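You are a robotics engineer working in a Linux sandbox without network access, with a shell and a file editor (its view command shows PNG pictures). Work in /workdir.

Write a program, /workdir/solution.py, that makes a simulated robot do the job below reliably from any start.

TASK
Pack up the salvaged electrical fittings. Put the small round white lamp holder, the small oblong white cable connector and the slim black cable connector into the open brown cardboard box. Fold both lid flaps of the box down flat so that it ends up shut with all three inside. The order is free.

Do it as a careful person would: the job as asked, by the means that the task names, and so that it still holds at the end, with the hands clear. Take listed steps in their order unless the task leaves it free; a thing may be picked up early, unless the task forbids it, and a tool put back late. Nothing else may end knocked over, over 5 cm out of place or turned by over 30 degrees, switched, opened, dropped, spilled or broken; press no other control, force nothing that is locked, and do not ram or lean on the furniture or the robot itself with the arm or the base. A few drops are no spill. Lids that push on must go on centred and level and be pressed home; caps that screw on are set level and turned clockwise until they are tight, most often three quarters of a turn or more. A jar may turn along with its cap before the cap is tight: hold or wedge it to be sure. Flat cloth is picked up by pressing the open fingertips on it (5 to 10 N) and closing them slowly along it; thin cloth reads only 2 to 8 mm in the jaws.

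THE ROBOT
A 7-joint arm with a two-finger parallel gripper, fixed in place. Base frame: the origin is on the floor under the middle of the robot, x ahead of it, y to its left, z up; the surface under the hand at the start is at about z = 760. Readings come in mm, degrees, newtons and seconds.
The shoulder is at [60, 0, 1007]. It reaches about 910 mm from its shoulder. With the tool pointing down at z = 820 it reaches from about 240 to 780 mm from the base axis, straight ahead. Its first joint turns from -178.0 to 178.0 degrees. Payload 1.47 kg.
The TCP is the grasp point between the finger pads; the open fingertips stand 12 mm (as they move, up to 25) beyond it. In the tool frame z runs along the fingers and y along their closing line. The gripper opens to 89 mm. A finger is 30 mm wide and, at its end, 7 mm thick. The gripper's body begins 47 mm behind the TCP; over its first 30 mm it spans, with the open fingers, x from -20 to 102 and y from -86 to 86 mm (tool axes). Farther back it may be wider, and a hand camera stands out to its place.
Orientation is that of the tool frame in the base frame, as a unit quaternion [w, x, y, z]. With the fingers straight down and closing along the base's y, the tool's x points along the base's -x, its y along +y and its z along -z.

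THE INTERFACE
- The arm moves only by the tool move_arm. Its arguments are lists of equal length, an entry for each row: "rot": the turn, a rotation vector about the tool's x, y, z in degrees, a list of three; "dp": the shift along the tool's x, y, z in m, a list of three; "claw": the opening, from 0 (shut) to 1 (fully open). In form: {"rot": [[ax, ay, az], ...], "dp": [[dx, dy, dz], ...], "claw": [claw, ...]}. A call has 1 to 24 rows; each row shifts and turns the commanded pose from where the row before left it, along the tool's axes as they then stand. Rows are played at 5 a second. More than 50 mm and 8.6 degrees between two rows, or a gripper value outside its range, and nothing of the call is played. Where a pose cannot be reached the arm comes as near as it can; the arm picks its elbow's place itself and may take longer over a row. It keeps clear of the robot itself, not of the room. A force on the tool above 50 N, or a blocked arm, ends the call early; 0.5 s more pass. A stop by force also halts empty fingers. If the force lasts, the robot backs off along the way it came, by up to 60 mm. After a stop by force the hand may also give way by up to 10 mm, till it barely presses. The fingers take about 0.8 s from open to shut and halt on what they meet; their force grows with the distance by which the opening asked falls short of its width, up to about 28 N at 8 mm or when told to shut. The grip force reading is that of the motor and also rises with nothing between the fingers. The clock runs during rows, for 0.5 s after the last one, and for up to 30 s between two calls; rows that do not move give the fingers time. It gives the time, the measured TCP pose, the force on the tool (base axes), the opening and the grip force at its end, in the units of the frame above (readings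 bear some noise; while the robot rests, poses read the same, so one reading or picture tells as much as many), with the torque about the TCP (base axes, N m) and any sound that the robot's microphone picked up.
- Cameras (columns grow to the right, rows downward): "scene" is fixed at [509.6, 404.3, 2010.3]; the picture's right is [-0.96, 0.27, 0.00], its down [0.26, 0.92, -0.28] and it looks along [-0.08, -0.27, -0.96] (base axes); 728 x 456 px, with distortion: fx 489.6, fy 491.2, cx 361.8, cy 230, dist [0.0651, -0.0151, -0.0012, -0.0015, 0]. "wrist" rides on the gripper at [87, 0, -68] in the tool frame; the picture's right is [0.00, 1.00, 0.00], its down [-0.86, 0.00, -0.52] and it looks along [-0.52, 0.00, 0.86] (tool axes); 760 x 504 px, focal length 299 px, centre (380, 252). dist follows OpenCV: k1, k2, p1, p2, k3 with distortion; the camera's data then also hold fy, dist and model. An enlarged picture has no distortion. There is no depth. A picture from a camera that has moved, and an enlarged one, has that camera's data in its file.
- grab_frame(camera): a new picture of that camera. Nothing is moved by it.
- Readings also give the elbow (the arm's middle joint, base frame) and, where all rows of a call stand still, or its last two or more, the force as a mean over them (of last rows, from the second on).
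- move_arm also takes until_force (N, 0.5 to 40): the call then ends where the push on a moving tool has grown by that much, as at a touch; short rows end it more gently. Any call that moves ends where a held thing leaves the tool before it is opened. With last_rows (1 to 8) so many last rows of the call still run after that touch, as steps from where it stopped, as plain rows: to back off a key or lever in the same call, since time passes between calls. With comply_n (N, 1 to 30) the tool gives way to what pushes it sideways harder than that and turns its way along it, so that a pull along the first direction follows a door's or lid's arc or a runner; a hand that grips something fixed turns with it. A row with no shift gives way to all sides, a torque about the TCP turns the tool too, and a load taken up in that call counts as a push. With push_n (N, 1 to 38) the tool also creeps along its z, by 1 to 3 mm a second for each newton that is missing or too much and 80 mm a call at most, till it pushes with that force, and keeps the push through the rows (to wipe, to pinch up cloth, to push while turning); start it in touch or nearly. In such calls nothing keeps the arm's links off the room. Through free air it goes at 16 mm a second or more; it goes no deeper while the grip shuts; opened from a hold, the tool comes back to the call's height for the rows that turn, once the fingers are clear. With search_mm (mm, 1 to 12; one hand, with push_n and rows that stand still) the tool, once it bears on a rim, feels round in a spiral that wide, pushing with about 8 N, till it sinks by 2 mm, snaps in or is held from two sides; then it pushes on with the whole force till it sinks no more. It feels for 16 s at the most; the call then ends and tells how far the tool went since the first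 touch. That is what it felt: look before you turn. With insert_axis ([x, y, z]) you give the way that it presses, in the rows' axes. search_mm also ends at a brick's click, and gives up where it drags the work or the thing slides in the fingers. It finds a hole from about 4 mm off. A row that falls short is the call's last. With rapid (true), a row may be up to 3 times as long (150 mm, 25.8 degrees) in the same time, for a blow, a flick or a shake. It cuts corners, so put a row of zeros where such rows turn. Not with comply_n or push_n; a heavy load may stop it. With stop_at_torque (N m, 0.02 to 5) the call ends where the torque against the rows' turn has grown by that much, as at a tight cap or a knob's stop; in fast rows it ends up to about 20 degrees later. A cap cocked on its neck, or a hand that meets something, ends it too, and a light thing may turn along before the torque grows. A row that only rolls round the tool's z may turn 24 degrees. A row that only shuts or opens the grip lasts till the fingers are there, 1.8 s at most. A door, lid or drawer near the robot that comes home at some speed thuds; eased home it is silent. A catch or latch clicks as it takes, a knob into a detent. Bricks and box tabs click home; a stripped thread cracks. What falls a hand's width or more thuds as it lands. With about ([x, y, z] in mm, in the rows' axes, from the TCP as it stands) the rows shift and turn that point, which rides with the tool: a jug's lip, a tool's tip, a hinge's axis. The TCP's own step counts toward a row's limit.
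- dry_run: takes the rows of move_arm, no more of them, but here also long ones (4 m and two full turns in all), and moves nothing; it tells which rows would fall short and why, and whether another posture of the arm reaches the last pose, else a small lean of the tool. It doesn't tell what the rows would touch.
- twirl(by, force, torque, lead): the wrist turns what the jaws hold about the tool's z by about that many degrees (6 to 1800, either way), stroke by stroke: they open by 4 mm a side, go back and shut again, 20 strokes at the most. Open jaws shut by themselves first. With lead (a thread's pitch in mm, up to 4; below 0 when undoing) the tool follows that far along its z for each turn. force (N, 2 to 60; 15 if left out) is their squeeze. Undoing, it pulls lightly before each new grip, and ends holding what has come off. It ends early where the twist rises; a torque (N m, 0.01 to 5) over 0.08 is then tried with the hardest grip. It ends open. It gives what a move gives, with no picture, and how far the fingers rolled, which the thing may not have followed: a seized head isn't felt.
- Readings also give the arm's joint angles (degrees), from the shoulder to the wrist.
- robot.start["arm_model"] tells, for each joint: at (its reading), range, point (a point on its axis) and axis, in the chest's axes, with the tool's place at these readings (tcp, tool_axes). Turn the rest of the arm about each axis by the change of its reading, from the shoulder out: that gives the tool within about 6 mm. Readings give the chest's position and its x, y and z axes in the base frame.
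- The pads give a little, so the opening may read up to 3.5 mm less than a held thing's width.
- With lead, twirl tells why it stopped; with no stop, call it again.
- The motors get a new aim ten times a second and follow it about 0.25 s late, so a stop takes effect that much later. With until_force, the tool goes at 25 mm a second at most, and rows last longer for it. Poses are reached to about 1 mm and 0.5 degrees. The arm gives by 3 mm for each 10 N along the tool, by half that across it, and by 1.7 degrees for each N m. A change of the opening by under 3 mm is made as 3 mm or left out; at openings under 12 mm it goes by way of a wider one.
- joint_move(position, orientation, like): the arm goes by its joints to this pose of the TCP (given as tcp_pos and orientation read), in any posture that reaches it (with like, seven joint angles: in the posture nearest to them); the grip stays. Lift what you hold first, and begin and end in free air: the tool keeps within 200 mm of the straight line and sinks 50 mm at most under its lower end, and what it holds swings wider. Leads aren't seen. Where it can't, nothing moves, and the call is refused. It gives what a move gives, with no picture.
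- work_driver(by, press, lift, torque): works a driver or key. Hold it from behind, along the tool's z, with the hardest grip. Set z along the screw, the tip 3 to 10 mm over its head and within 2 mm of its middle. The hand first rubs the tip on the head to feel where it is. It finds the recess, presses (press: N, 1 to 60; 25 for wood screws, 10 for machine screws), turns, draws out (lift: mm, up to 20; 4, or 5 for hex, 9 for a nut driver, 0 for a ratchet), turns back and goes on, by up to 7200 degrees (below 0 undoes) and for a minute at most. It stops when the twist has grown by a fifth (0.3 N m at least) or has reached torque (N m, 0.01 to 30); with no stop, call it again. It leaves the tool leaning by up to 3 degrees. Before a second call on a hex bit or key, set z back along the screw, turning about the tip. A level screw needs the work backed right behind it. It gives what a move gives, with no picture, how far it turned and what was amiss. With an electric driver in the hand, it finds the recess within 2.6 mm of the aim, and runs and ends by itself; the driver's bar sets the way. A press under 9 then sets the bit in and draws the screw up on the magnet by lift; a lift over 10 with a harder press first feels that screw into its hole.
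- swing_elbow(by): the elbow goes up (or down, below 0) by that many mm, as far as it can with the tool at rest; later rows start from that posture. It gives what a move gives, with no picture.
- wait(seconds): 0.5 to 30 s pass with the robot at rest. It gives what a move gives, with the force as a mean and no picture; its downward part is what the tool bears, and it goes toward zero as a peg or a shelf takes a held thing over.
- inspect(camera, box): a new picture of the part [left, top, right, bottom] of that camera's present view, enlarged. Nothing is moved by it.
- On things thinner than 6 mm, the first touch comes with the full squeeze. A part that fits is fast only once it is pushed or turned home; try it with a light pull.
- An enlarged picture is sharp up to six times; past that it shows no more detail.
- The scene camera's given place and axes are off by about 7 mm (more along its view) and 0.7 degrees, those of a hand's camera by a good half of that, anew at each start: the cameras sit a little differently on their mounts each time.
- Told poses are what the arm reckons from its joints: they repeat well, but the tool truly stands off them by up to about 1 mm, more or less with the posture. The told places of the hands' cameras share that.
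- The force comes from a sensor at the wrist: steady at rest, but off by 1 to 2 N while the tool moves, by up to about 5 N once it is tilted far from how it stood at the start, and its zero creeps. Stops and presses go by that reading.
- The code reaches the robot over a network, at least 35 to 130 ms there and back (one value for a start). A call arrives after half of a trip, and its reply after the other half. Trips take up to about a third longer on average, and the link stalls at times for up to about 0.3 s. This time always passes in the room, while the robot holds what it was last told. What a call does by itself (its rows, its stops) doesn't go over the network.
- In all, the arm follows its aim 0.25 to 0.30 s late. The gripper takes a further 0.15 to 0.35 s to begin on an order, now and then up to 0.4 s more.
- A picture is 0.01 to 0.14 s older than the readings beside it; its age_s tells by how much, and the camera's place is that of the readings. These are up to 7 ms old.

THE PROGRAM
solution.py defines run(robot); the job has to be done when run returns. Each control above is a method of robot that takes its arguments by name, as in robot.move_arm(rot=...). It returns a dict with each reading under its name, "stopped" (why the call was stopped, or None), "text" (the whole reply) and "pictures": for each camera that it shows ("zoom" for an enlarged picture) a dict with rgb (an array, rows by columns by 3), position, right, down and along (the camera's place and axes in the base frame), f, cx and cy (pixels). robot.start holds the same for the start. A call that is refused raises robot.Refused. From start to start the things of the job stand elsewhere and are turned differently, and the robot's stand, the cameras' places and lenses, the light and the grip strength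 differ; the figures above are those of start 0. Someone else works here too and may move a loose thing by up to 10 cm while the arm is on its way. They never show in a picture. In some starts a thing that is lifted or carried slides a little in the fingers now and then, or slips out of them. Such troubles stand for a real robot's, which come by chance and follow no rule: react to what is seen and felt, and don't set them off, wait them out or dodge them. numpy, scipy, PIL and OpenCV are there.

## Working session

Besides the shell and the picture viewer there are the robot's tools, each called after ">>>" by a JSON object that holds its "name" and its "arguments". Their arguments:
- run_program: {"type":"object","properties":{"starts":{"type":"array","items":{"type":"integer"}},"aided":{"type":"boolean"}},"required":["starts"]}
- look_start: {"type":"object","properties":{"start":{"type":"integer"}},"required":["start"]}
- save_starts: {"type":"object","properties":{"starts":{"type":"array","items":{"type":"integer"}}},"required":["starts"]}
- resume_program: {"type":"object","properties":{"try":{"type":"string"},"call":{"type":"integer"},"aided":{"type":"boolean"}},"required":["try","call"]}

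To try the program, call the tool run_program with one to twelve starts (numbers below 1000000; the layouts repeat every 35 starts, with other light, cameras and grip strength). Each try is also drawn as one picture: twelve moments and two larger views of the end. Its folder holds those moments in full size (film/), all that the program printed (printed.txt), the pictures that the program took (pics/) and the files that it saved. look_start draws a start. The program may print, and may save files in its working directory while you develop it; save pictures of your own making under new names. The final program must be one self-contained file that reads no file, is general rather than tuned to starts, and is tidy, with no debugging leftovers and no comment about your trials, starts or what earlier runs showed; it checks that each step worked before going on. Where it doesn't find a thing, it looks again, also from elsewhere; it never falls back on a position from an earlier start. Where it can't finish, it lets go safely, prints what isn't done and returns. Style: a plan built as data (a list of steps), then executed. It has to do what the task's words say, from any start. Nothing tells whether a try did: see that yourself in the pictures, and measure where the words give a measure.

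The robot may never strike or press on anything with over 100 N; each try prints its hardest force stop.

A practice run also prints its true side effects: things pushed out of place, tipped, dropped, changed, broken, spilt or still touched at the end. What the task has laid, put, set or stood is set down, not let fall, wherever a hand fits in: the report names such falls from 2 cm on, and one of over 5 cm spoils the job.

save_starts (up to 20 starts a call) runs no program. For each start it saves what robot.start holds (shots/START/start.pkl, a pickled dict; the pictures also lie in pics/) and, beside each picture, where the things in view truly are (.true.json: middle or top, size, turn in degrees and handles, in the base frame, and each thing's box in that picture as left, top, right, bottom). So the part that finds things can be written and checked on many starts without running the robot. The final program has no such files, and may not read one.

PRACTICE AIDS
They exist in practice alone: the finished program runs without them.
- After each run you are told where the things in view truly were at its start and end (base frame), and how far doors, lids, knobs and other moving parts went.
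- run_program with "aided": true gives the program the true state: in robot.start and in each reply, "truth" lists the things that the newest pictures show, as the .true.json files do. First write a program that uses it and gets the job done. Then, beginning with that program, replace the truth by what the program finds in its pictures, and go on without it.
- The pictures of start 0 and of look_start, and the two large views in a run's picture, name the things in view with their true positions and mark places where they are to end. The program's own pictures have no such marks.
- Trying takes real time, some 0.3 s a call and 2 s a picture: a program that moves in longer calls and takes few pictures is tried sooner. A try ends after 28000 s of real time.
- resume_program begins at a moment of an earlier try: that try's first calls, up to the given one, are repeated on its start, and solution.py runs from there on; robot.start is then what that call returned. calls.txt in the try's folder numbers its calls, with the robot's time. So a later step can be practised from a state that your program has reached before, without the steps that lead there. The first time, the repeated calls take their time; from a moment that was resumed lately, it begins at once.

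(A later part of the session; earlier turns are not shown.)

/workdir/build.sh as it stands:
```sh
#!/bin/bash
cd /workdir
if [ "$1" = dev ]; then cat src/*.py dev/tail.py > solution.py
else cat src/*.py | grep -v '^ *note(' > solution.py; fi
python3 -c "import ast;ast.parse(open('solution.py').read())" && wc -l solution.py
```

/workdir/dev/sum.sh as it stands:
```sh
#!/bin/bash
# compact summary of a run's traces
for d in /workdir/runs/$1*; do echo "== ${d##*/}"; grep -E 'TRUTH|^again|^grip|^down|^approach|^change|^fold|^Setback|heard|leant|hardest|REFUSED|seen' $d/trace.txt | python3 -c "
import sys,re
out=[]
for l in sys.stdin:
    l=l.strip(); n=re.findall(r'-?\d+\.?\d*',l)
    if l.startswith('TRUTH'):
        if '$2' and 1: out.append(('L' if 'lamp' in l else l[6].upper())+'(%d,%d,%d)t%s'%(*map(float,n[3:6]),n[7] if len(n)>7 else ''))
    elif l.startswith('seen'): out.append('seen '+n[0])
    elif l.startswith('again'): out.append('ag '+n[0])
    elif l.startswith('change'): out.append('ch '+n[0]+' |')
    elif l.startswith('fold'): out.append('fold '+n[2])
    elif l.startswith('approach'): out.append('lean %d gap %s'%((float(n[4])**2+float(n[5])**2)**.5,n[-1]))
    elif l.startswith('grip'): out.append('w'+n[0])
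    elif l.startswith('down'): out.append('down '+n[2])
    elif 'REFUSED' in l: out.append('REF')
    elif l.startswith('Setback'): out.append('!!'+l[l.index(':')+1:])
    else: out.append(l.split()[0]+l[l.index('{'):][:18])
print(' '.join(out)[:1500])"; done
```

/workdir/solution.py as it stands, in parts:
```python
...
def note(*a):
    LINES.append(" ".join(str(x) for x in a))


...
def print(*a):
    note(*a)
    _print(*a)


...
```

```bash
cd /workdir; cat dev/tail.py
```

```text
# ================================================================ development only
import pickle, traceback
LOG, LINES = [], []
PEEK = False
DROP = 0
DROPS = {}
np.set_printoptions(suppress=True, linewidth=200)
WATCH = ("white lamp holder", "white cable connector", "black cable connector", "cardboard box", "wooden crate", "electric drill", "burred flat bar")


def note(*a):
    LINES.append(" ".join(str(x) for x in a))


class Spy:
    def __init__(self, robot):
        self.robot, self.start, self.Refused, self.n, self.truth, self.last = robot, robot.start, robot.Refused, 0, {}, robot.start
        self.see(robot.start)

    def see(self, r):
        for t in r.get("truth") or []:
            old = self.truth.get(t["name"])
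            if "centre" in t:
                if old and t["name"] in WATCH and np.linalg.norm(np.subtract(old["centre"], t["centre"])) > 3:
                    note("      TRUTH", t["name"], old["centre"], "->", t["centre"], t.get("yaw"), t.get("tilt"))
                self.truth[t["name"]] = t

    def __getattr__(self, name):
        def call(**kw):
            self.n += 1
            job = JOBS[-1]
            key = getattr(job, "spy_name", None)
            drop = DROP and name == "move_arm" and "until_force" not in kw and len(kw["dp"]) > 8 and job.grasp and job.arm.claw == 0 and job.arm.opening > 3 and DROPS.get(key, 0) < DROP
            if drop:
                DROPS[key] = DROPS.get(key, 0) + 1
                rng = np.random.default_rng(int(self.last["t"] * 1000))
                k = int(rng.integers(3, 6))
                turn = np.r_[heading(rng.choice([0, 90, 180, 270])), 0] * 8 * (k > 3)
                m = 8 if "lamp" in key else 4
                rot = kw["rot"][:k] + [turn.tolist()] * m + [[0, 0, 0]] * 5 + [(-turn).tolist()] * m
                kw = dict(rot=rot[:24], dp=(kw["dp"][:k] + [[0, 0, 0]] * 24)[:len(rot[:24])], claw=([0] * (k + m + 1) + [job.grasp.opening / 89] * 24)[:len(rot[:24])])
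                self.robot.move_arm(**kw)
                kw = dict(rot=[[0, 0, 0]] * 3, dp=[[0, 0, 0]] * 3, claw=[0] * 3)
                self.n += 1
            try:
                r = getattr(self.robot, name)(**kw)
                if drop:
                    r = dict(r, stopped="TEST DROP in row %d" % k)
            except self.Refused as e:
                note("    #%d" % self.n, name, "REFUSED", e)
                raise
            self.see(r)
            if "tcp_pos" in r:
                self.last = r
                extra = {k: v for k, v in r.items() if k not in ("t", "tcp_pos", "ft_force", "torque", "gripper_width", "grasp_force", "joint angles", "stopped", "pictures", "text", "orientation", "elbow", "chest position", "chest axes", "truth", "joints allow a turn about the tool's z of", "mean force")}
                note("    #%d" % self.n, name, len(kw.get("dp", [])), "F" if "until_force" in kw else "", r["t"], r["tcp_pos"], "w", r["gripper_width"], "f", r["ft_force"],
                     "J", [round(j) for j in r["joint angles"]], r["stopped"] or "", extra or "")
            else:
                pic = dict(list(r["pictures"].values())[0])
                pic["rgb"] = cv2.imencode(".png", np.ascontiguousarray(pic["rgb"]))[1]
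                LOG.append(dict(n=self.n, pic=pic, truth=dict(self.truth), tcp=self.last["tcp_pos"], width=self.last["gripper_width"], mount=JOBS[-1].mount.copy()))
                note("    #%d" % self.n, name, "pic", len(LOG) - 1)
            if PEEK and "tcp_pos" in r and JOBS[-1].arm.claw == 0 and r["gripper_width"] > 3:
                p = self.robot.grab_frame(camera="wrist")
                self.n += 1
                cv2.imwrite("peek%03d.jpg" % self.n, p["pictures"]["wrist"]["rgb"][:, :, ::-1])
                for t in p.get("truth") or []:
                    if t["name"] in WATCH[:3] and np.linalg.norm(np.subtract(t["centre"], r["tcp_pos"])) < 60:
                        w, x, y, z = r["orientation"]
                        note("      HELD", self.n, t["name"], np.round(Rotation.from_quat([x, y, z, w]).inv().apply(np.subtract(t["centre"], r["tcp_pos"])), 1), t.get("yaw"), t.get("tilt"))
            return r
        return call


JOBS = []
_run, _init, _print = run, Job.__init__, print


def _spy_init(self, robot):
    _init(self, robot)
    JOBS.append(self)


Job.__init__ = _spy_init
_search = Job.search


def _spy_search(self, fitting):
    self.spy_name = fitting.name
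    return _search(self, fitting)


Job.search = _spy_search


def print(*a):
    note(*a)
    _print(*a)


def run(robot):
    try:
        _run(Spy(robot))
    except Exception:
        print(traceback.format_exc())
    pickle.dump(LOG, open("log.pkl", "wb"))
    open("trace.txt", "w").write("\n".join(LINES) + "\n")
```

```bash
cd /workdir && dev/sum.sh 019; grep -B3 -A8 REFUSED runs/019_start40/trace.txt | cut -c1-220; awk 'length>120{print FILENAME": "FNR": "length}' src/*.py
```

```text
== 019_start12
seen 0.87 lean 0 gap 12.0 ag 0.93 w22.0 lean 0 gap 12.0 down 17.7 ch 0.29 | seen 0.84 lean 0 gap 12.0 ag 0.87 w18.0 lean 0 gap 12.0 down 14.2 ch 0.25 | seen 0.95 lean 0 gap 12.0 ag 0.88 w40.9 lean 0 gap 12.0 REF down 10.4 ch 0.35 | #127{'heard': 'thud',  fold 5.4 fold 5.6
== 019_start40
seen 0.88 lean 0 gap 12.0 ag 0.89 w22.0 lean 0 gap 12.0 down 11.2 ch 0.34 | seen 0.82 lean 0 gap 12.0 ag 0.83 w18.0 lean 0 gap 12.0 down 10.6 ch 0.25 | seen 0.87 lean 0 gap 12.0 ag 0.83 w40.5 lean 0 gap 12.0 REF down 10.7 ch 0.4 | fold 6. fold 6.
    #106 inspect pic 37
box [ 660.97 -130.69   -0.09    0.7 ] {1: 100.0, -1: 101.0} [0.49, 0.35, 0.32]
approach [ 712.9 -148.8  784.8  134.9    0.     0. ] 50.5 0.0 12.0
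    #107 joint_move REFUSED it found no way there; nothing moved
      TRUTH white lamp holder [559.0, -180.0, 1270.0] -> [611.0, -169.0, 1224.0] 102.0 22
    #108 joint_move 0  202.9 [605.3, -169.7, 1236.3] w 40.5 f [-0.5, -1.1, -0.4] J [-16, 8, -5, 70, 7, 80, -65]  
      TRUTH white lamp holder [611.0, -169.0, 1224.0] -> [663.0, -158.0, 1178.0] 147.0 19
    #109 joint_move 0  204.5 [659.3, -158.9, 1190.3] w 40.5 f [-0.5, -0.6, -0.7] J [-16, 18, 0, 64, 3, 79, -106]  
      TRUTH white lamp holder [663.0, -158.0, 1178.0] -> [716.0, -149.0, 1131.0] -166.0 16
    #110 joint_move 0  206.2 [713.4, -148.8, 1144.5] w 40.5 f [-0.4, -0.8, -0.5] J [-13, 32, 0, 49, 0, 82, -148]  
      TRUTH white lamp holder [716.0, -149.0, 1131.0] -> [711.0, -147.0, 819.0] -167.0 0
    #111 move_arm 10 F 219.6 [712.5, -147.8, 831.6] w 40.5 f [0.2, -1.1, -0.1] J [-14, 48, 2, 69, -1, 63, -147]  
src/2_vision.py: 389: 152
src/5_job.py: 136: 121
```

```bash
cd /workdir && sed -n 136p src/5_job.py && ./build.sh && python3 - <<'E'
import ast,re,collections
src=open('solution.py').read()
t=ast.parse(src)
defs=set()
for n in ast.walk(t):
    if isinstance(n,(ast.FunctionDef,ast.ClassDef)): defs.add(n.name)
    if isinstance(n,(ast.Import,ast.ImportFrom)):
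        for a in n.names: defs.add(a.asname or a.name)
for n in t.body:
    if isinstance(n,ast.Assign):
        for x in ast.walk(n.targets[0]):
            if isinstance(x,ast.Name): defs.add(x.id)
for d in sorted(defs):
    if len(re.findall(r'\b'+re.escape(d)+r'\b',src))<2: print('unused',d)
# unused locals
for f in ast.walk(t):
    if isinstance(f,ast.FunctionDef):
        st={x.id for x in ast.walk(f) if isinstance(x,ast.Name) and isinstance(x.ctx,ast.Store)}|{a.arg for a in f.args.args}
        ld={x.id for x in ast.walk(f) if isinstance(x,ast.Name) and isinstance(x.ctx,ast.Load)}
        u=st-ld-{'_','self'}
        if u: print(f.name,u)
print([ (i+1,len(l)) for i,l in enumerate(src.split('\n')) if len(l)>120])
print(re.findall(r'.*note.*',src))
E
grep -n '#' solution.py | cut -c1-150 | head -60
```

```text
        note("down", touched, np.round(arm.pose - lowest, 1), arm.opening, arm.reading["ft_force"], arm.reading["elbow"])
1007 solution.py
[]
[]
25:# ---------------------------------------------------------------- the arm's geometry
35:# Rounded blocks: middle, half size, rounding.
37:    (0, 0, -70, 29, 52, 28, 8),       # body, lower
38:    (0, 0, -125, 37, 52, 28, 20),     # body, upper
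39:    (-44, 0, -100, 12, 17, 20, 1),    # box on its back
40:    (91, 0, -81, 17, 14, 18, 6),      # camera
41:    (58, 0, -103, 26, 5, 20, 5),      # camera's stalk
42:    (0, 0, -163, 11, 52, 11, 5),      # plug
43:    (0, 0, -210, 39, 39, 80, 39),     # flange
167:# ---------------------------------------------------------------- the box
216:# ---------------------------------------------------------------- pictures
218:CLEAR_ROWS = 296                       # the fingers fill the hand camera's picture below this row
365:# ---------------------------------------------------------------- finding the box
465:# ---------------------------------------------------------------- finding the fittings
470:    parts: tuple                       # each (tone, middle along the axis, length, width, rounding), body first
472:    level: float                       # the height at which its outline shows
495:    shapes: tuple                      # lying flat first, then as it may land after a fall
525:    headroom = np.clip((np.log(np.float32(275)) - bench[..., 2]) / 0.32, 0.2, 1)    # white clips in bright light
528:                black=cv2.morphologyEx(black, cv2.MORPH_CLOSE, np.ones((1 + 2 * round(1.6 / step),) * 2)),  # glints
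611:# ---------------------------------------------------------------- moving the arm
613:CRUISE = BENCH + 385                   # the TCP's height for passing over upright flaps with a load
711:# ---------------------------------------------------------------- choosing where the hand goes down
713:TIP_GAP = 1.5                          # between the fingertips and the ground under a fitting
721:    width: float                       # of the fitting between the pads
785:# ---------------------------------------------------------------- the steps of the job
787:# The camera's place, the hand's yaw and its lean: over the bench, and looking ahead for the box.
791:# The rounds of a search: the camera's places over the bench, and the hand's turn for the closer looks.
796:LIKELY, CERTAIN = 0.4, 0.6             # scores of a sighting
807:        self.floor_views = None        # into the box, from before the present fitting went in
808:        self.grasp = None              # the last one by which the present fitting was lifted
809:        self.progress = ON_BENCH       # how far the present fitting has got since it was last seen lying
882:                with suppress(self.arm.robot.Refused):     # a place that the hand cannot look at is passed over
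976:# The spots in the box lie to the right of its middle, where the forearm passes between the flaps.
```

```bash
cd /workdir && cp solution.py keep/final_020.py
```

```text
(no output)
```

>>> {"name": "run_program", "arguments": {"starts": [47,48,49,50,51,52,53,54,55,56,57,58], "aided": false}}

```text
start 47: the program ran to its end; ended at 324 s after 159 calls; force stops 0; side effects: none; picture: runs/020_start47/film.png
truly, at the start (base frame, mm): white lamp holder middle [590.0, 376.0, 772.0], turned 120.0 degrees; cardboard box top [710.0, -80.0, 764.0], turned 0.0 degrees; white cable connector middle [366.0, 491.0, 769.0], turned -121.0 degrees; black cable connector middle [539.0, 439.0, 767.0], turned 162.0 degrees; back box flap middle [710.0, 24.0, 1025.0], turned to 100.0 degrees (shut 0.0, open 150.0); front box flap middle [710.0, -184.0, 1025.0], turned to 100.0 degrees (shut 0.0, open 150.0)
truly, at the end (base frame, mm): white lamp holder middle [762.0, -97.0, 782.0], turned -141.0 degrees; white cable connector middle [662.0, -97.0, 779.0], turned -39.0 degrees; black cable connector middle [709.0, -102.0, 777.0], turned -135.0 degrees; back box flap middle [710.0, -31.0, 981.0], turned to -0.0 degrees (shut 0.0, open 150.0); front box flap middle [710.0, -129.0, 981.0], turned to -0.0 degrees (shut 0.0, open 150.0); bench grinder switch middle [491.0, -276.0, 888.0], turned to 0.0 degrees (shut 0.0, open 60.0); cardboard box middle [710.0, -80.0, 869.0], turned 0.0 degrees
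truly, parts that move: back box flap turns from 0 (shut) to 150 (open) degrees: 100 at the start, -0 to 100 on the way, -0 at the end; front box flap turns from 0 (shut) to 150 (open) degrees: 100 at the start, -0 to 100.1 on the way, -0 at the end; spindle lock button slides from 0 (shut) to 3 (open) mm: -0 at the start, -0 to -0 on the way, -0 at the end; bench grinder switch turns from 0 (shut) to 60 (open) degrees: 0 at the start, 0 to 0 on the way, 0 at the end; angle grinder switch slides from 0 (shut) to 9 (open) mm: -0 at the start, -0 to -0 on the way, -0 at the end; drill direction switch slides from 0 (shut) to 5 (open) mm: 0 at the start, 0 to 0 on the way, 0 at the end; drill trigger slides from 0 (shut) to 8 (open) mm: -0 at the start, -0 to -0 on the way, -0 at the end; drill torque collar turns from 0 (shut) to 120 (open) degrees: 0 at the start, 0 to 0 on the way, 0 at the end
Setback (put the white lamp holder into the box): the fingers did not close on the white lamp holder
Done: the three fittings are in the box, and it is shut.

start 48: the program ran to its end; ended at 298 s after 141 calls; force stops 0; side effects: none; picture: runs/020_start48/film.png
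truly, at the start (base frame, mm): white lamp holder middle [539.0, 104.0, 772.0], turned 93.0 degrees; cardboard box top [660.0, -130.0, 764.0], turned 0.0 degrees; white cable connector middle [402.0, 264.0, 769.0], turned -135.0 degrees; black cable connector middle [556.0, 237.0, 767.0], turned -78.0 degrees; back box flap middle [660.0, -26.0, 1025.0], turned to 100.0 degrees (shut 0.0, open 150.0); front box flap middle [660.0, -234.0, 1025.0], turned to 100.0 degrees (shut 0.0, open 150.0)
truly, at the end (base frame, mm): back box flap middle [660.0, -81.0, 981.0], turned to -0.0 degrees (shut 0.0, open 150.0); front box flap middle [660.0, -179.0, 981.0], turned to -0.0 degrees (shut 0.0, open 150.0); bench grinder switch middle [441.0, -326.0, 888.0], turned to 0.0 degrees (shut 0.0, open 60.0); cardboard box middle [660.0, -130.0, 869.0], turned 0.0 degrees
truly, parts that move: back box flap turns from 0 (shut) to 150 (open) degrees: 100 at the start, -0 to 100 on the way, -0 at the end; front box flap turns from 0 (shut) to 150 (open) degrees: 100 at the start, -0 to 100.1 on the way, -0 at the end; spindle lock button slides from 0 (shut) to 3 (open) mm: -0 at the start, -0 to -0 on the way, -0 at the end; drill direction switch slides from 0 (shut) to 5 (open) mm: 0 at the start, 0 to 0 on the way, 0 at the end; drill trigger slides from 0 (shut) to 8 (open) mm: -0 at the start, -0 to -0 on the way, -0 at the end; angle grinder switch slides from 0 (shut) to 9 (open) mm: -0 at the start, -0 to -0 on the way, -0 at the end; drill torque collar turns from 0 (shut) to 120 (open) degrees: 0 at the start, 0 to 0 on the way, 0 at the end; drill chuck turns from 0 (shut) to 360 (open) degrees: 0 at the start, 0 to 0 on the way, 0 at the end
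Done: the three fittings are in the box, and it is shut.

start 49: the program ran to its end; ended at 294 s after 141 calls; force stops 0; side effects: none; picture: runs/020_start49/film.png
truly, at the start (base frame, mm): white lamp holder middle [555.0, 35.0, 772.0], turned -24.0 degrees; cardboard box top [660.0, -180.0, 764.0], turned 0.0 degrees; white cable connector middle [445.0, 300.0, 769.0], turned -59.0 degrees; black cable connector middle [550.0, 271.0, 767.0], turned 141.0 degrees; back box flap middle [660.0, -76.0, 1025.0], turned to 100.0 degrees (shut 0.0, open 150.0); front box flap middle [660.0, -284.0, 1025.0], turned to 100.0 degrees (shut 0.0, open 150.0); bench grinder switch middle [441.0, -376.0, 888.0], turned to 0.0 degrees (shut 0.0, open 60.0); spindle lock button middle [439.0, -229.0, 844.0], slid to -0.0 (shut 0.0, open 3.0); angle grinder switch middle [358.0, -180.0, 817.0], slid to -0.0 (shut 0.0, open 9.0); angle grinder middle [346.0, -267.0, 806.0], turned -90.0 degrees
truly, at the end (base frame, mm): white lamp holder middle [711.0, -196.0, 782.0], turned 126.0 degrees; white cable connector middle [611.0, -199.0, 779.0], turned -36.0 degrees; black cable connector middle [663.0, -196.0, 777.0], turned -135.0 degrees; back box flap middle [660.0, -131.0, 981.0], turned to -0.0 degrees (shut 0.0, open 150.0); front box flap middle [660.0, -229.0, 981.0], turned to -0.0 degrees (shut 0.0, open 150.0); bench grinder switch middle [441.0, -376.0, 888.0], turned to 0.0 degrees (shut 0.0, open 60.0); cardboard box middle [660.0, -180.0, 869.0], turned 0.0 degrees
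truly, parts that move: back box flap turns from 0 (shut) to 150 (open) degrees: 100 at the start, -0 to 100.1 on the way, -0 at the end; front box flap turns from 0 (shut) to 150 (open) degrees: 100 at the start, -0 to 100.1 on the way, -0 at the end; bench grinder switch turns from 0 (shut) to 60 (open) degrees: 0 at the start, 0 to 0 on the way, 0 at the end; spindle lock button slides from 0 (shut) to 3 (open) mm: -0 at the start, -0 to -0 on the way, -0 at the end; angle grinder switch slides from 0 (shut) to 9 (open) mm: -0 at the start, -0 to -0 on the way, -0 at the end; drill direction switch slides from 0 (shut) to 5 (open) mm: 0 at the start, 0 to 0 on the way, 0 at the end; drill trigger slides from 0 (shut) to 8 (open) mm: -0 at the start, -0 to -0 on the way, -0 at the end; drill torque collar turns from 0 (shut) to 120 (open) degrees: 0 at the start, 0 to 0 on the way, 0 at the end
Done: the three fittings are in the box, and it is shut.

start 50: the program ran to its end; ended at 290 s after 141 calls; force stops 0; side effects: none; picture: runs/020_start50/film.png
truly, at the start (base frame, mm): white lamp holder middle [533.0, 365.0, 772.0], turned -108.0 degrees; cardboard box top [660.0, -80.0, 764.0], turned 0.0 degrees; white cable connector middle [445.0, 504.0, 769.0], turned 88.0 degrees; black cable connector middle [601.0, 450.0, 767.0], turned 9.0 degrees; back box flap middle [660.0, 24.0, 1025.0], turned to 100.0 degrees (shut 0.0, open 150.0); front box flap middle [660.0, -184.0, 1025.0], turned to 100.0 degrees (shut 0.0, open 150.0)
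truly, at the end (base frame, mm): cardboard box top [660.0, -80.0, 764.0], turned 0.0 degrees; white cable connector middle [618.0, -95.0, 779.0], turned 135.0 degrees; black cable connector middle [675.0, -87.0, 777.0], turned 45.0 degrees; back box flap middle [660.0, -31.0, 981.0], turned to -0.0 degrees (shut 0.0, open 150.0); front box flap middle [660.0, -129.0, 981.0], turned to -0.0 degrees (shut 0.0, open 150.0); bench grinder switch middle [441.0, -276.0, 888.0], turned to 0.0 degrees (shut 0.0, open 60.0); cardboard box middle [660.0, -80.0, 869.0], turned 0.0 degrees
truly, parts that move: back box flap turns from 0 (shut) to 150 (open) degrees: 100 at the start, -0 to 100 on the way, -0 at the end; front box flap turns from 0 (shut) to 150 (open) degrees: 100 at the start, -0 to 100.1 on the way, -0 at the end; spindle lock button slides from 0 (shut) to 3 (open) mm: -0 at the start, -0 to -0 on the way, -0 at the end; bench grinder switch turns from 0 (shut) to 60 (open) degrees: 0 at the start, 0 to 0 on the way, 0 at the end; angle grinder switch slides from 0 (shut) to 9 (open) mm: -0 at the start, -0 to -0 on the way, -0 at the end; drill direction switch slides from 0 (shut) to 5 (open) mm: 0 at the start, 0 to 0 on the way, 0 at the end; drill trigger slides from 0 (shut) to 8 (open) mm: -0 at the start, -0 to -0 on the way, -0 at the end; drill torque collar turns from 0 (shut) to 120 (open) degrees: 0 at the start, 0 to 0 on the way, 0 at the end
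Done: the three fittings are in the box, and it is shut.

start 51: the program ran to its end; ended at 295 s after 141 calls; force stops 0; side effects: none; picture: runs/020_start51/film.png
truly, at the start (base frame, mm): white lamp holder middle [496.0, 242.0, 772.0], turned 94.0 degrees; white cable connector middle [373.0, 328.0, 769.0], turned -89.0 degrees; black cable connector middle [404.0, 495.0, 767.0], turned 53.0 degrees; back box flap middle [660.0, -26.0, 1025.0], turned to 100.0 degrees (shut 0.0, open 150.0); front box flap middle [660.0, -234.0, 1025.0], turned to 100.0 degrees (shut 0.0, open 150.0)
truly, at the end (base frame, mm): back box flap middle [660.0, -81.0, 981.0], turned to -0.0 degrees (shut 0.0, open 150.0); front box flap middle [660.0, -179.0, 981.0], turned to -0.0 degrees (shut 0.0, open 150.0); bench grinder switch middle [441.0, -326.0, 888.0], turned to 0.0 degrees (shut 0.0, open 60.0); cardboard box middle [660.0, -130.0, 869.0], turned 0.0 degrees
truly, parts that move: back box flap turns from 0 (shut) to 150 (open) degrees: 100 at the start, -0 to 100 on the way, -0 at the end; front box flap turns from 0 (shut) to 150 (open) degrees: 100 at the start, -0 to 100.1 on the way, -0 at the end; spindle lock button slides from 0 (shut) to 3 (open) mm: -0 at the start, -0 to -0 on the way, -0 at the end; drill direction switch slides from 0 (shut) to 5 (open) mm: 0 at the start, 0 to 0 on the way, 0 at the end; drill trigger slides from 0 (shut) to 8 (open) mm: -0 at the start, -0 to -0 on the way, -0 at the end; angle grinder switch slides from 0 (shut) to 9 (open) mm: -0 at the start, -0 to -0 on the way, -0 at the end; drill torque collar turns from 0 (shut) to 120 (open) degrees: 0 at the start, 0 to 0 on the way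, 0 at the end; drill chuck turns from 0 (shut) to 360 (open) degrees: 0 at the start, 0 to 0 on the way, 0 at the end
Done: the three fittings are in the box, and it is shut.

start 52: the program ran to its end; ended at 304 s after 141 calls; force stops 0; side effects: none; picture: runs/020_start52/film.png
truly, at the start (base frame, mm): white lamp holder middle [498.0, 455.0, 772.0], turned -15.0 degrees; white cable connector middle [375.0, 266.0, 769.0], turned -10.0 degrees; black cable connector middle [538.0, 285.0, 767.0], turned -132.0 degrees; back box flap middle [660.0, 24.0, 1025.0], turned to 100.0 degrees (shut 0.0, open 150.0); front box flap middle [660.0, -184.0, 1025.0], turned to 100.0 degrees (shut 0.0, open 150.0)
truly, at the end (base frame, mm): back box flap middle [660.0, -31.0, 981.0], turned to -0.0 degrees (shut 0.0, open 150.0); front box flap middle [660.0, -129.0, 981.0], turned to -0.0 degrees (shut 0.0, open 150.0); bench grinder switch middle [441.0, -276.0, 888.0], turned to 0.0 degrees (shut 0.0, open 60.0); cardboard box middle [660.0, -80.0, 869.0], turned 0.0 degrees
truly, parts that move: back box flap turns from 0 (shut) to 150 (open) degrees: 100 at the start, -0 to 100.1 on the way, -0 at the end; front box flap turns from 0 (shut) to 150 (open) degrees: 100 at the start, -0 to 100.1 on the way, -0 at the end; spindle lock button slides from 0 (shut) to 3 (open) mm: -0 at the start, -0 to -0 on the way, -0 at the end; bench grinder switch turns from 0 (shut) to 60 (open) degrees: 0 at the start, 0 to 0 on the way, 0 at the end; angle grinder switch slides from 0 (shut) to 9 (open) mm: -0 at the start, -0 to -0 on the way, -0 at the end; drill direction switch slides from 0 (shut) to 5 (open) mm: 0 at the start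, 0 to 0 on the way, 0 at the end; drill trigger slides from 0 (shut) to 8 (open) mm: -0 at the start, -0 to -0 on the way, -0 at the end; drill torque collar turns from 0 (shut) to 120 (open) degrees: 0 at the start, 0 to 0 on the way, 0 at the end
Done: the three fittings are in the box, and it is shut.

start 53: the program ran to its end; ended at 291 s after 141 calls; force stops 0; side effects: none; picture: runs/020_start53/film.png
truly, at the start (base frame, mm): white lamp holder middle [544.0, 5.0, 772.0], turned -92.0 degrees; cardboard box top [660.0, -180.0, 764.0], turned 0.0 degrees; white cable connector middle [423.0, 283.0, 769.0], turned -53.0 degrees; black cable connector middle [441.0, 494.0, 767.0], turned -89.0 degrees; back box flap middle [660.0, -76.0, 1025.0], turned to 100.0 degrees (shut 0.0, open 150.0); front box flap middle [660.0, -284.0, 1025.0], turned to 100.0 degrees (shut 0.0, open 150.0); bench grinder switch middle [441.0, -376.0, 888.0], turned to 0.0 degrees (shut 0.0, open 60.0); spindle lock button middle [439.0, -229.0, 844.0], slid to -0.0 (shut 0.0, open 3.0); angle grinder switch middle [358.0, -180.0, 817.0], slid to -0.0 (shut 0.0, open 9.0); angle grinder middle [346.0, -267.0, 806.0], turned -90.0 degrees
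truly, at the end (base frame, mm): white cable connector middle [612.0, -200.0, 779.0], turned -38.0 degrees; black cable connector middle [659.0, -205.0, 777.0], turned -135.0 degrees; back box flap middle [660.0, -131.0, 981.0], turned to -0.0 degrees (shut 0.0, open 150.0); front box flap middle [660.0, -229.0, 981.0], turned to -0.0 degrees (shut 0.0, open 150.0); bench grinder switch middle [441.0, -376.0, 888.0], turned to 0.0 degrees (shut 0.0, open 60.0); cardboard box middle [660.0, -180.0, 869.0], turned 0.0 degrees
truly, parts that move: back box flap turns from 0 (shut) to 150 (open) degrees: 100 at the start, -0 to 100 on the way, -0 at the end; front box flap turns from 0 (shut) to 150 (open) degrees: 100 at the start, -0 to 100.1 on the way, -0 at the end; bench grinder switch turns from 0 (shut) to 60 (open) degrees: 0 at the start, 0 to 0 on the way, 0 at the end; spindle lock button slides from 0 (shut) to 3 (open) mm: -0 at the start, -0 to -0 on the way, -0 at the end; angle grinder switch slides from 0 (shut) to 9 (open) mm: -0 at the start, -0 to -0 on the way, -0 at the end; drill direction switch slides from 0 (shut) to 5 (open) mm: 0 at the start, 0 to 0 on the way, 0 at the end; drill trigger slides from 0 (shut) to 8 (open) mm: -0 at the start, -0 to -0 on the way, -0 at the end; drill torque collar turns from 0 (shut) to 120 (open) degrees: 0 at the start, 0 to 0 on the way, 0 at the end
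Done: the three fittings are in the box, and it is shut.

start 54: the program ran to its end; ended at 300 s after 141 calls; force stops 0; side effects: none; picture: runs/020_start54/film.png
truly, at the start (base frame, mm): white lamp holder middle [537.0, 230.0, 772.0], turned 99.0 degrees; cardboard box top [660.0, -80.0, 764.0], turned 0.0 degrees; white cable connector middle [451.0, 487.0, 769.0], turned 151.0 degrees; black cable connector middle [434.0, 217.0, 767.0], turned -151.0 degrees; back box flap middle [660.0, 24.0, 1025.0], turned to 100.0 degrees (shut 0.0, open 150.0); front box flap middle [660.0, -184.0, 1025.0], turned to 100.0 degrees (shut 0.0, open 150.0); bench grinder switch middle [441.0, -276.0, 888.0], turned to 0.0 degrees (shut 0.0, open 60.0); grinding wheel middle [390.0, -440.0, 868.0], turned to 0.0 degrees (shut 0.0, open 360.0); spindle lock button middle [439.0, -129.0, 844.0], slid to -0.0 (shut 0.0, open 3.0)
truly, at the end (base frame, mm): back box flap middle [660.0, -31.0, 981.0], turned to -0.0 degrees (shut 0.0, open 150.0); front box flap middle [660.0, -129.0, 981.0], turned to -0.0 degrees (shut 0.0, open 150.0); bench grinder switch middle [441.0, -276.0, 888.0], turned to 0.0 degrees (shut 0.0, open 60.0); cardboard box middle [660.0, -80.0, 869.0], turned 0.0 degrees
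truly, parts that move: back box flap turns from 0 (shut) to 150 (open) degrees: 100 at the start, -0 to 100.1 on the way, -0 at the end; front box flap turns from 0 (shut) to 150 (open) degrees: 100 at the start, -0 to 100.1 on the way, -0 at the end; bench grinder switch turns from 0 (shut) to 60 (open) degrees: 0 at the start, 0 to 0 on the way, 0 at the end; grinding wheel turns from 0 (shut) to 360 (open) degrees: 0 at the start, 0 to 0 on the way, 0 at the end; spindle lock button slides from 0 (shut) to 3 (open) mm: -0 at the start, -0 to -0 on the way, -0 at the end; angle grinder switch slides from 0 (shut) to 9 (open) mm: -0 at the start, -0 to -0 on the way, -0 at the end; drill direction switch slides from 0 (shut) to 5 (open) mm: 0 at the start, 0 to 0 on the way, 0 at the end; drill trigger slides from 0 (shut) to 8 (open) mm: -0 at the start, -0 to -0 on the way, -0 at the end
Done: the three fittings are in the box, and it is shut.

start 55: the program ran to its end; ended at 294 s after 141 calls; force stops 0; side effects: none; picture: runs/020_start55/film.png
truly, at the start (base frame, mm): white lamp holder middle [543.0, 177.0, 772.0], turned -3.0 degrees; cardboard box top [660.0, -180.0, 764.0], turned 0.0 degrees; white cable connector middle [354.0, 401.0, 769.0], turned 119.0 degrees; black cable connector middle [445.0, 140.0, 767.0], turned -87.0 degrees; back box flap middle [660.0, -76.0, 1025.0], turned to 100.0 degrees (shut 0.0, open 150.0); front box flap middle [660.0, -284.0, 1025.0], turned to 100.0 degrees (shut 0.0, open 150.0)
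truly, at the end (base frame, mm): back box flap middle [660.0, -131.0, 981.0], turned to -0.0 degrees (shut 0.0, open 150.0); front box flap middle [660.0, -229.0, 981.0], turned to -0.0 degrees (shut 0.0, open 150.0); bench grinder switch middle [441.0, -376.0, 888.0], turned to 0.0 degrees (shut 0.0, open 60.0); cardboard box middle [660.0, -180.0, 869.0], turned 0.0 degrees
truly, parts that move: back box flap turns from 0 (shut) to 150 (open) degrees: 100 at the start, -0 to 100 on the way, -0 at the end; front box flap turns from 0 (shut) to 150 (open) degrees: 100 at the start, -0 to 100.1 on the way, -0 at the end; drill direction switch slides from 0 (shut) to 5 (open) mm: 0 at the start, 0 to 0 on the way, 0 at the end; drill trigger slides from 0 (shut) to 8 (open) mm: -0 at the start, -0 to -0 on the way, -0 at the end; drill torque collar turns from 0 (shut) to 120 (open) degrees: 0 at the start, 0 to 0 on the way, 0 at the end; bench grinder switch turns from 0 (shut) to 60 (open) degrees: 0 at the start, 0 to 0 on the way, 0 at the end; spindle lock button slides from 0 (shut) to 3 (open) mm: -0 at the start, -0 to -0 on the way, -0 at the end; drill chuck turns from 0 (shut) to 360 (open) degrees: 0 at the start, 0 to 0 on the way, 0 at the end
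Done: the three fittings are in the box, and it is shut.

start 56: the program ran to its end; ended at 300 s after 141 calls; force stops 0; side effects: none; picture: runs/020_start56/film.png
truly, at the start (base frame, mm): white lamp holder middle [540.0, 46.0, 772.0], turned -172.0 degrees; cardboard box top [660.0, -130.0, 764.0], turned 0.0 degrees; white cable connector middle [350.0, 346.0, 769.0], turned -132.0 degrees; black cable connector middle [518.0, 212.0, 767.0], turned -32.0 degrees; back box flap middle [660.0, -26.0, 1025.0], turned to 100.0 degrees (shut 0.0, open 150.0); front box flap middle [660.0, -234.0, 1025.0], turned to 100.0 degrees (shut 0.0, open 150.0); bench grinder switch middle [441.0, -326.0, 888.0], turned to 0.0 degrees (shut 0.0, open 60.0); spindle lock button middle [439.0, -179.0, 844.0], slid to -0.0 (shut 0.0, open 3.0); angle grinder switch middle [358.0, -130.0, 817.0], slid to -0.0 (shut 0.0, open 9.0); angle grinder middle [346.0, -217.0, 806.0], turned -90.0 degrees
truly, at the end (base frame, mm): back box flap middle [660.0, -81.0, 981.0], turned to -0.0 degrees (shut 0.0, open 150.0); front box flap middle [660.0, -179.0, 981.0], turned to -0.0 degrees (shut 0.0, open 150.0); bench grinder switch middle [441.0, -326.0, 888.0], turned to 0.0 degrees (shut 0.0, open 60.0); cardboard box middle [660.0, -130.0, 869.0], turned 0.0 degrees
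truly, parts that move: back box flap turns from 0 (shut) to 150 (open) degrees: 100 at the start, -0 to 100 on the way, -0 at the end; front box flap turns from 0 (shut) to 150 (open) degrees: 100 at the start, -0 to 100.1 on the way, -0 at the end; bench grinder switch turns from 0 (shut) to 60 (open) degrees: 0 at the start, 0 to 0 on the way, 0 at the end; spindle lock button slides from 0 (shut) to 3 (open) mm: -0 at the start, -0 to -0 on the way, -0 at the end; angle grinder switch slides from 0 (shut) to 9 (open) mm: -0 at the start, -0 to -0 on the way, -0 at the end; drill direction switch slides from 0 (shut) to 5 (open) mm: 0 at the start, 0 to 0 on the way, 0 at the end; drill trigger slides from 0 (shut) to 8 (open) mm: -0 at the start, -0 to -0 on the way, -0 at the end; drill torque collar turns from 0 (shut) to 120 (open) degrees: 0 at the start, 0 to 0 on the way, 0 at the end
Done: the three fittings are in the box, and it is shut.

start 57: the program ran to its end; ended at 297 s after 141 calls; force stops 0; side effects: none; picture: runs/020_start57/film.png
truly, at the start (base frame, mm): white lamp holder middle [556.0, 192.0, 772.0], turned 82.0 degrees; cardboard box top [660.0, -130.0, 764.0], turned 0.0 degrees; white cable connector middle [356.0, 349.0, 769.0], turned -20.0 degrees; black cable connector middle [419.0, 189.0, 767.0], turned -109.0 degrees; back box flap middle [660.0, -26.0, 1025.0], turned to 100.0 degrees (shut 0.0, open 150.0); front box flap middle [660.0, -234.0, 1025.0], turned to 100.0 degrees (shut 0.0, open 150.0); spindle lock button middle [439.0, -179.0, 844.0], slid to -0.0 (shut 0.0, open 3.0); drill direction switch middle [445.0, 32.0, 809.0], slid to 0.0 (shut 0.0, open 5.0); angle grinder switch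 middle [358.0, -130.0, 817.0], slid to -0.0 (shut 0.0, open 9.0); drill trigger middle [419.0, 16.0, 793.0], slid to -0.0 (shut 0.0, open 8.0); electric drill middle [392.0, 50.0, 797.0], turned -90.0 degrees
truly, at the end (base frame, mm): white lamp holder middle [714.0, -148.0, 782.0], turned -113.0 degrees; cardboard box top [660.0, -130.0, 764.0], turned 0.0 degrees; white cable connector middle [610.0, -153.0, 779.0], turned -40.0 degrees; black cable connector middle [659.0, -153.0, 777.0], turned -135.0 degrees; back box flap middle [660.0, -81.0, 981.0], turned to -0.0 degrees (shut 0.0, open 150.0); front box flap middle [660.0, -179.0, 981.0], turned to -0.0 degrees (shut 0.0, open 150.0); bench grinder switch middle [441.0, -326.0, 888.0], turned to 0.0 degrees (shut 0.0, open 60.0); cardboard box middle [660.0, -130.0, 869.0], turned 0.0 degrees
truly, parts that move: back box flap turns from 0 (shut) to 150 (open) degrees: 100 at the start, -0 to 100 on the way, -0 at the end; front box flap turns from 0 (shut) to 150 (open) degrees: 100 at the start, -0 to 100.1 on the way, -0 at the end; spindle lock button slides from 0 (shut) to 3 (open) mm: -0 at the start, -0 to -0 on the way, -0 at the end; drill direction switch slides from 0 (shut) to 5 (open) mm: 0 at the start, 0 to 0 on the way, 0 at the end; angle grinder switch slides from 0 (shut) to 9 (open) mm: -0 at the start, -0 to -0 on the way, -0 at the end; drill trigger slides from 0 (shut) to 8 (open) mm: -0 at the start, -0 to -0 on the way, -0 at the end; drill torque collar turns from 0 (shut) to 120 (open) degrees: 0 at the start, 0 to 0 on the way, 0 at the end; drill chuck turns from 0 (shut) to 360 (open) degrees: 0 at the start, 0 to 0 on the way, 0 at the end
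Done: the three fittings are in the box, and it is shut.

start 58: the program ran to its end; ended at 298 s after 141 calls; force stops 0; side effects: none; picture: runs/020_start58/film.png
truly, at the start (base frame, mm): white lamp holder middle [589.0, 81.0, 772.0], turned -9.0 degrees; white cable connector middle [362.0, 323.0, 769.0], turned -15.0 degrees; black cable connector middle [485.0, 530.0, 767.0], turned 20.0 degrees; back box flap middle [710.0, -26.0, 1025.0], turned to 100.0 degrees (shut 0.0, open 150.0); front box flap middle [710.0, -234.0, 1025.0], turned to 100.0 degrees (shut 0.0, open 150.0); spindle lock button middle [489.0, -179.0, 844.0], slid to -0.0 (shut 0.0, open 3.0)
truly, at the end (base frame, mm): back box flap middle [710.0, -81.0, 981.0], turned to -0.0 degrees (shut 0.0, open 150.0); front box flap middle [710.0, -179.0, 981.0], turned to -0.0 degrees (shut 0.0, open 150.0); bench grinder switch middle [491.0, -326.0, 888.0], turned to 0.0 degrees (shut 0.0, open 60.0); cardboard box middle [710.0, -130.0, 869.0], turned 0.0 degrees
truly, parts that move: back box flap turns from 0 (shut) to 150 (open) degrees: 100 at the start, -0 to 100.1 on the way, -0 at the end; front box flap turns from 0 (shut) to 150 (open) degrees: 100 at the start, -0 to 100.1 on the way, -0 at the end; spindle lock button slides from 0 (shut) to 3 (open) mm: -0 at the start, -0 to -0 on the way, -0 at the end; drill direction switch slides from 0 (shut) to 5 (open) mm: 0 at the start, 0 to 0 on the way, 0 at the end; angle grinder switch slides from 0 (shut) to 9 (open) mm: -0 at the start, -0 to -0 on the way, -0 at the end; drill trigger slides from 0 (shut) to 8 (open) mm: -0 at the start, -0 to -0 on the way, -0 at the end; drill torque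 collar turns from 0 (shut) to 120 (open) degrees: 0 at the start, 0 to 0 on the way, 0 at the end; drill chuck turns from 0 (shut) to 360 (open) degrees: 0 at the start, 0 to 0 on the way, 0 at the end
Done: the three fittings are in the box, and it is shut.
```

```bash
cd /workdir; ls runs/020_start48 runs/020_start48/pics runs/020_start48/film | tr '\n' ' '; echo; sed -n '108,141p' runs/020_start48/calls.txt | cut -c1-110; cat runs/020_start47/printed.txt
```

```text
runs/020_start48: calls.txt film film.png pics printed.txt solution.py  runs/020_start48/film: 00_0s.png 01_22s.png 02_35s.png 03_57s.png 04_84s.png 05_104s.png 06_120s.png 07_156s.png 08_186s.png 09_227s.png 10_255s.png 11_298s.png  runs/020_start48/pics: 000_scene.json 000_scene.png 000_wrist.json 000_wrist.png 002_wrist.json 002_wrist.png 004_wrist.json 004_wrist.png 007_wrist.json 007_wrist.png 009_wrist.json 009_wrist.png 012_wrist.json 012_wrist.png 014_wrist.json 014_wrist.png 017_zoom.json 017_zoom.png 019_zoom.json 019_zoom.png 022_zoom.json 022_zoom.png 024_zoom.json 024_zoom.png 027_zoom.json 027_zoom.png 029_zoom.json 029_zoom.png 032_zoom.json 032_zoom.png 034_zoom.json 034_zoom.png 036_zoom.json 036_zoom.png 041_zoom.json 041_zoom.png 049_zoom.json 049_zoom.png 051_zoom.json 051_zoom.png 063_zoom.json 063_zoom.png 065_zoom.json 065_zoom.png 068_zoom.json 068_zoom.png 070_zoom.json 070_zoom.png 073_zoom.json 073_zoom.png 075_zoom.json 075_zoom.png 077_zoom.json 077_zoom.png 082_zoom.json 082_zoom.png 090_zoom.json 090_zoom.png 092_zoom.json 092_zoom.png 102_zoom.json 102_zoom.png 104_zoom.json 104_zoom.png 106_zoom.json 106_zoom.png 109_zoom.json 109_zoom.png 111_zoom.json 111_zoom.png 113_zoom.json 113_zoom.png 115_zoom.json 115_zoom.png 120_zoom.json 120_zoom.png 127_zoom.json 127_zoom.png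 129_zoom.json 129_zoom.png 143_zoom.json 143_zoom.png 145_zoom.json 145_zoom.png 147_zoom.json 147_zoom.png 149_zoom.json 149_zoom.png 158_zoom.json 158_zoom.png 160_zoom.json 160_zoom.png 168_zoom.json 168_zoom.png 170_zoom.json 170_zoom.png 
108 211.5 s joint_move
109 213.2 s joint_move
110 226.6 s move_arm
111 231.3 s move_arm
112 232.5 s move_arm
113 234.1 s move_arm
114 237.7 s move_arm
115 241.2 s joint_move
116 241.2 s inspect
117 243.1 s joint_move
118 243.2 s inspect
119 247.2 s joint_move
120 247.2 s inspect
121 248.3 s joint_move
122 248.3 s inspect
123 253.9 s move_arm
124 255.2 s joint_move
125 264.8 s move_arm
126 268.4 s move_arm
127 270.0 s move_arm
128 271.3 s joint_move
129 271.4 s inspect
130 273.3 s joint_move
131 273.3 s inspect
132 276.8 s move_arm
133 278.2 s joint_move
134 288.8 s move_arm
135 292.8 s move_arm
136 294.4 s move_arm
137 295.8 s joint_move
138 295.8 s inspect
139 297.7 s joint_move
140 297.8 s inspect
Setback (put the white lamp holder into the box): the fingers did not close on the white lamp holder
Done: the three fittings are in the box, and it is shut.
```

View /workdir/runs/020_start47/film.png

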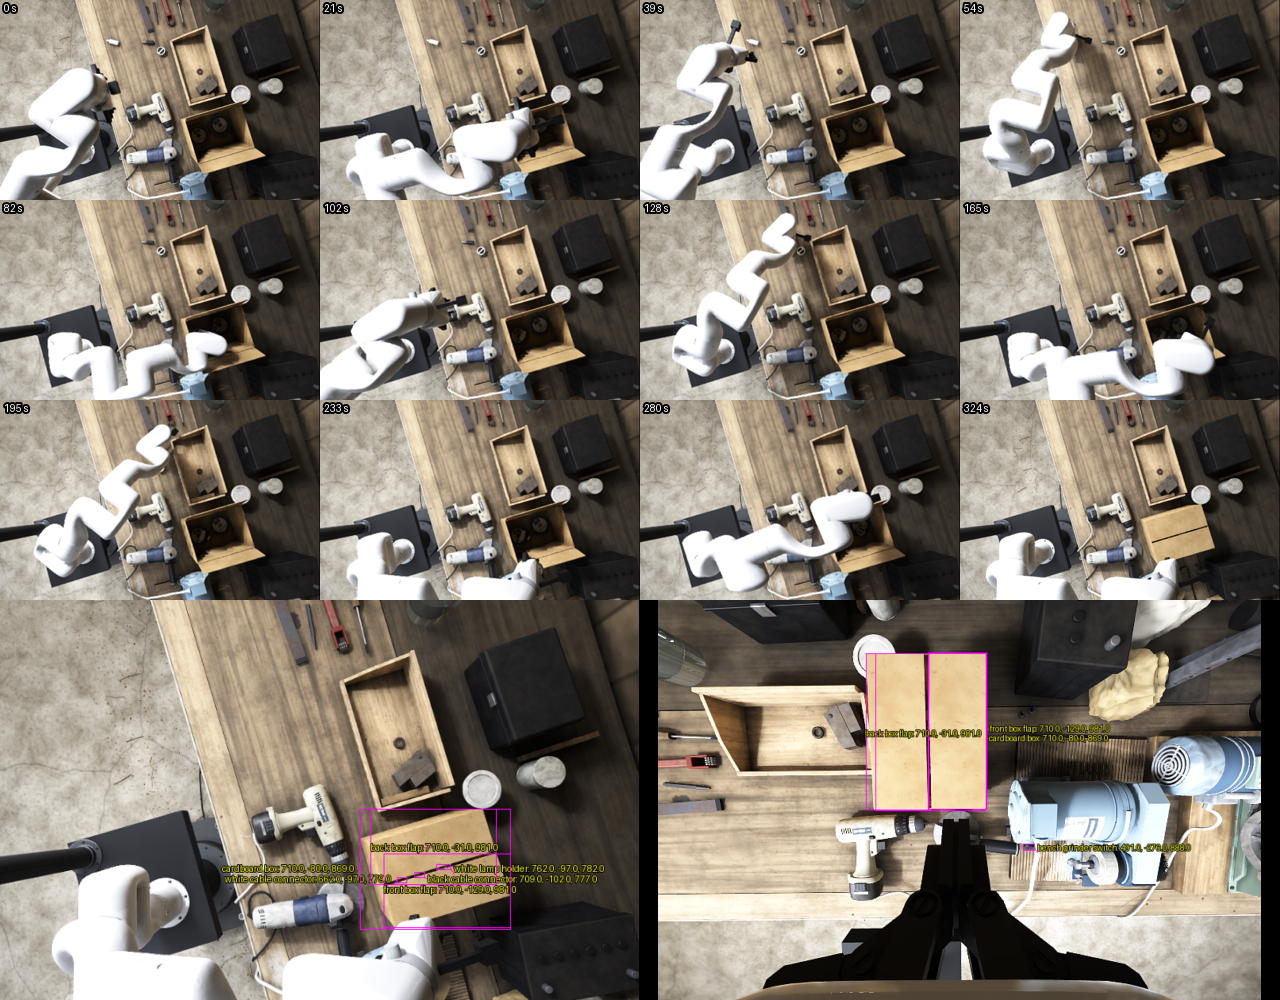

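```bash
cd /workdir && cat > dev/check.py <<'E'
import sys,glob,cv2,numpy as np
tiles=[]
for d in sorted(glob.glob('/workdir/runs/%s_*'%sys.argv[1]),key=lambda d:int(d.split('start')[1])):
    z=sorted(glob.glob(d+'/pics/*_zoom.png'))
    row=[]
    for f,g in ((z[-6],0.55),(z[-1],1)):
        im=cv2.imread(f); h,w=im.shape[:2]
        im=im[int(h*.05):int(h*.95),int(w*.25):int(w*.75)]
        im=(255*(im/255.)**g).astype(np.uint8)
        row.append(cv2.resize(im,(250,300),interpolation=cv2.INTER_AREA))
    t=np.hstack(row); cv2.putText(t,d.split('start')[1],(4,22),0,.8,(0,0,255),2); tiles.append(t)
while len(tiles)%3: tiles.append(tiles[0]*0)
cv2.imwrite('/workdir/viz/check.png',np.vstack([np.hstack(tiles[i:i+3]) for i in range(0,len(tiles),3)]))
E
python3 dev/check.py 020
```

```text
(no output)
```

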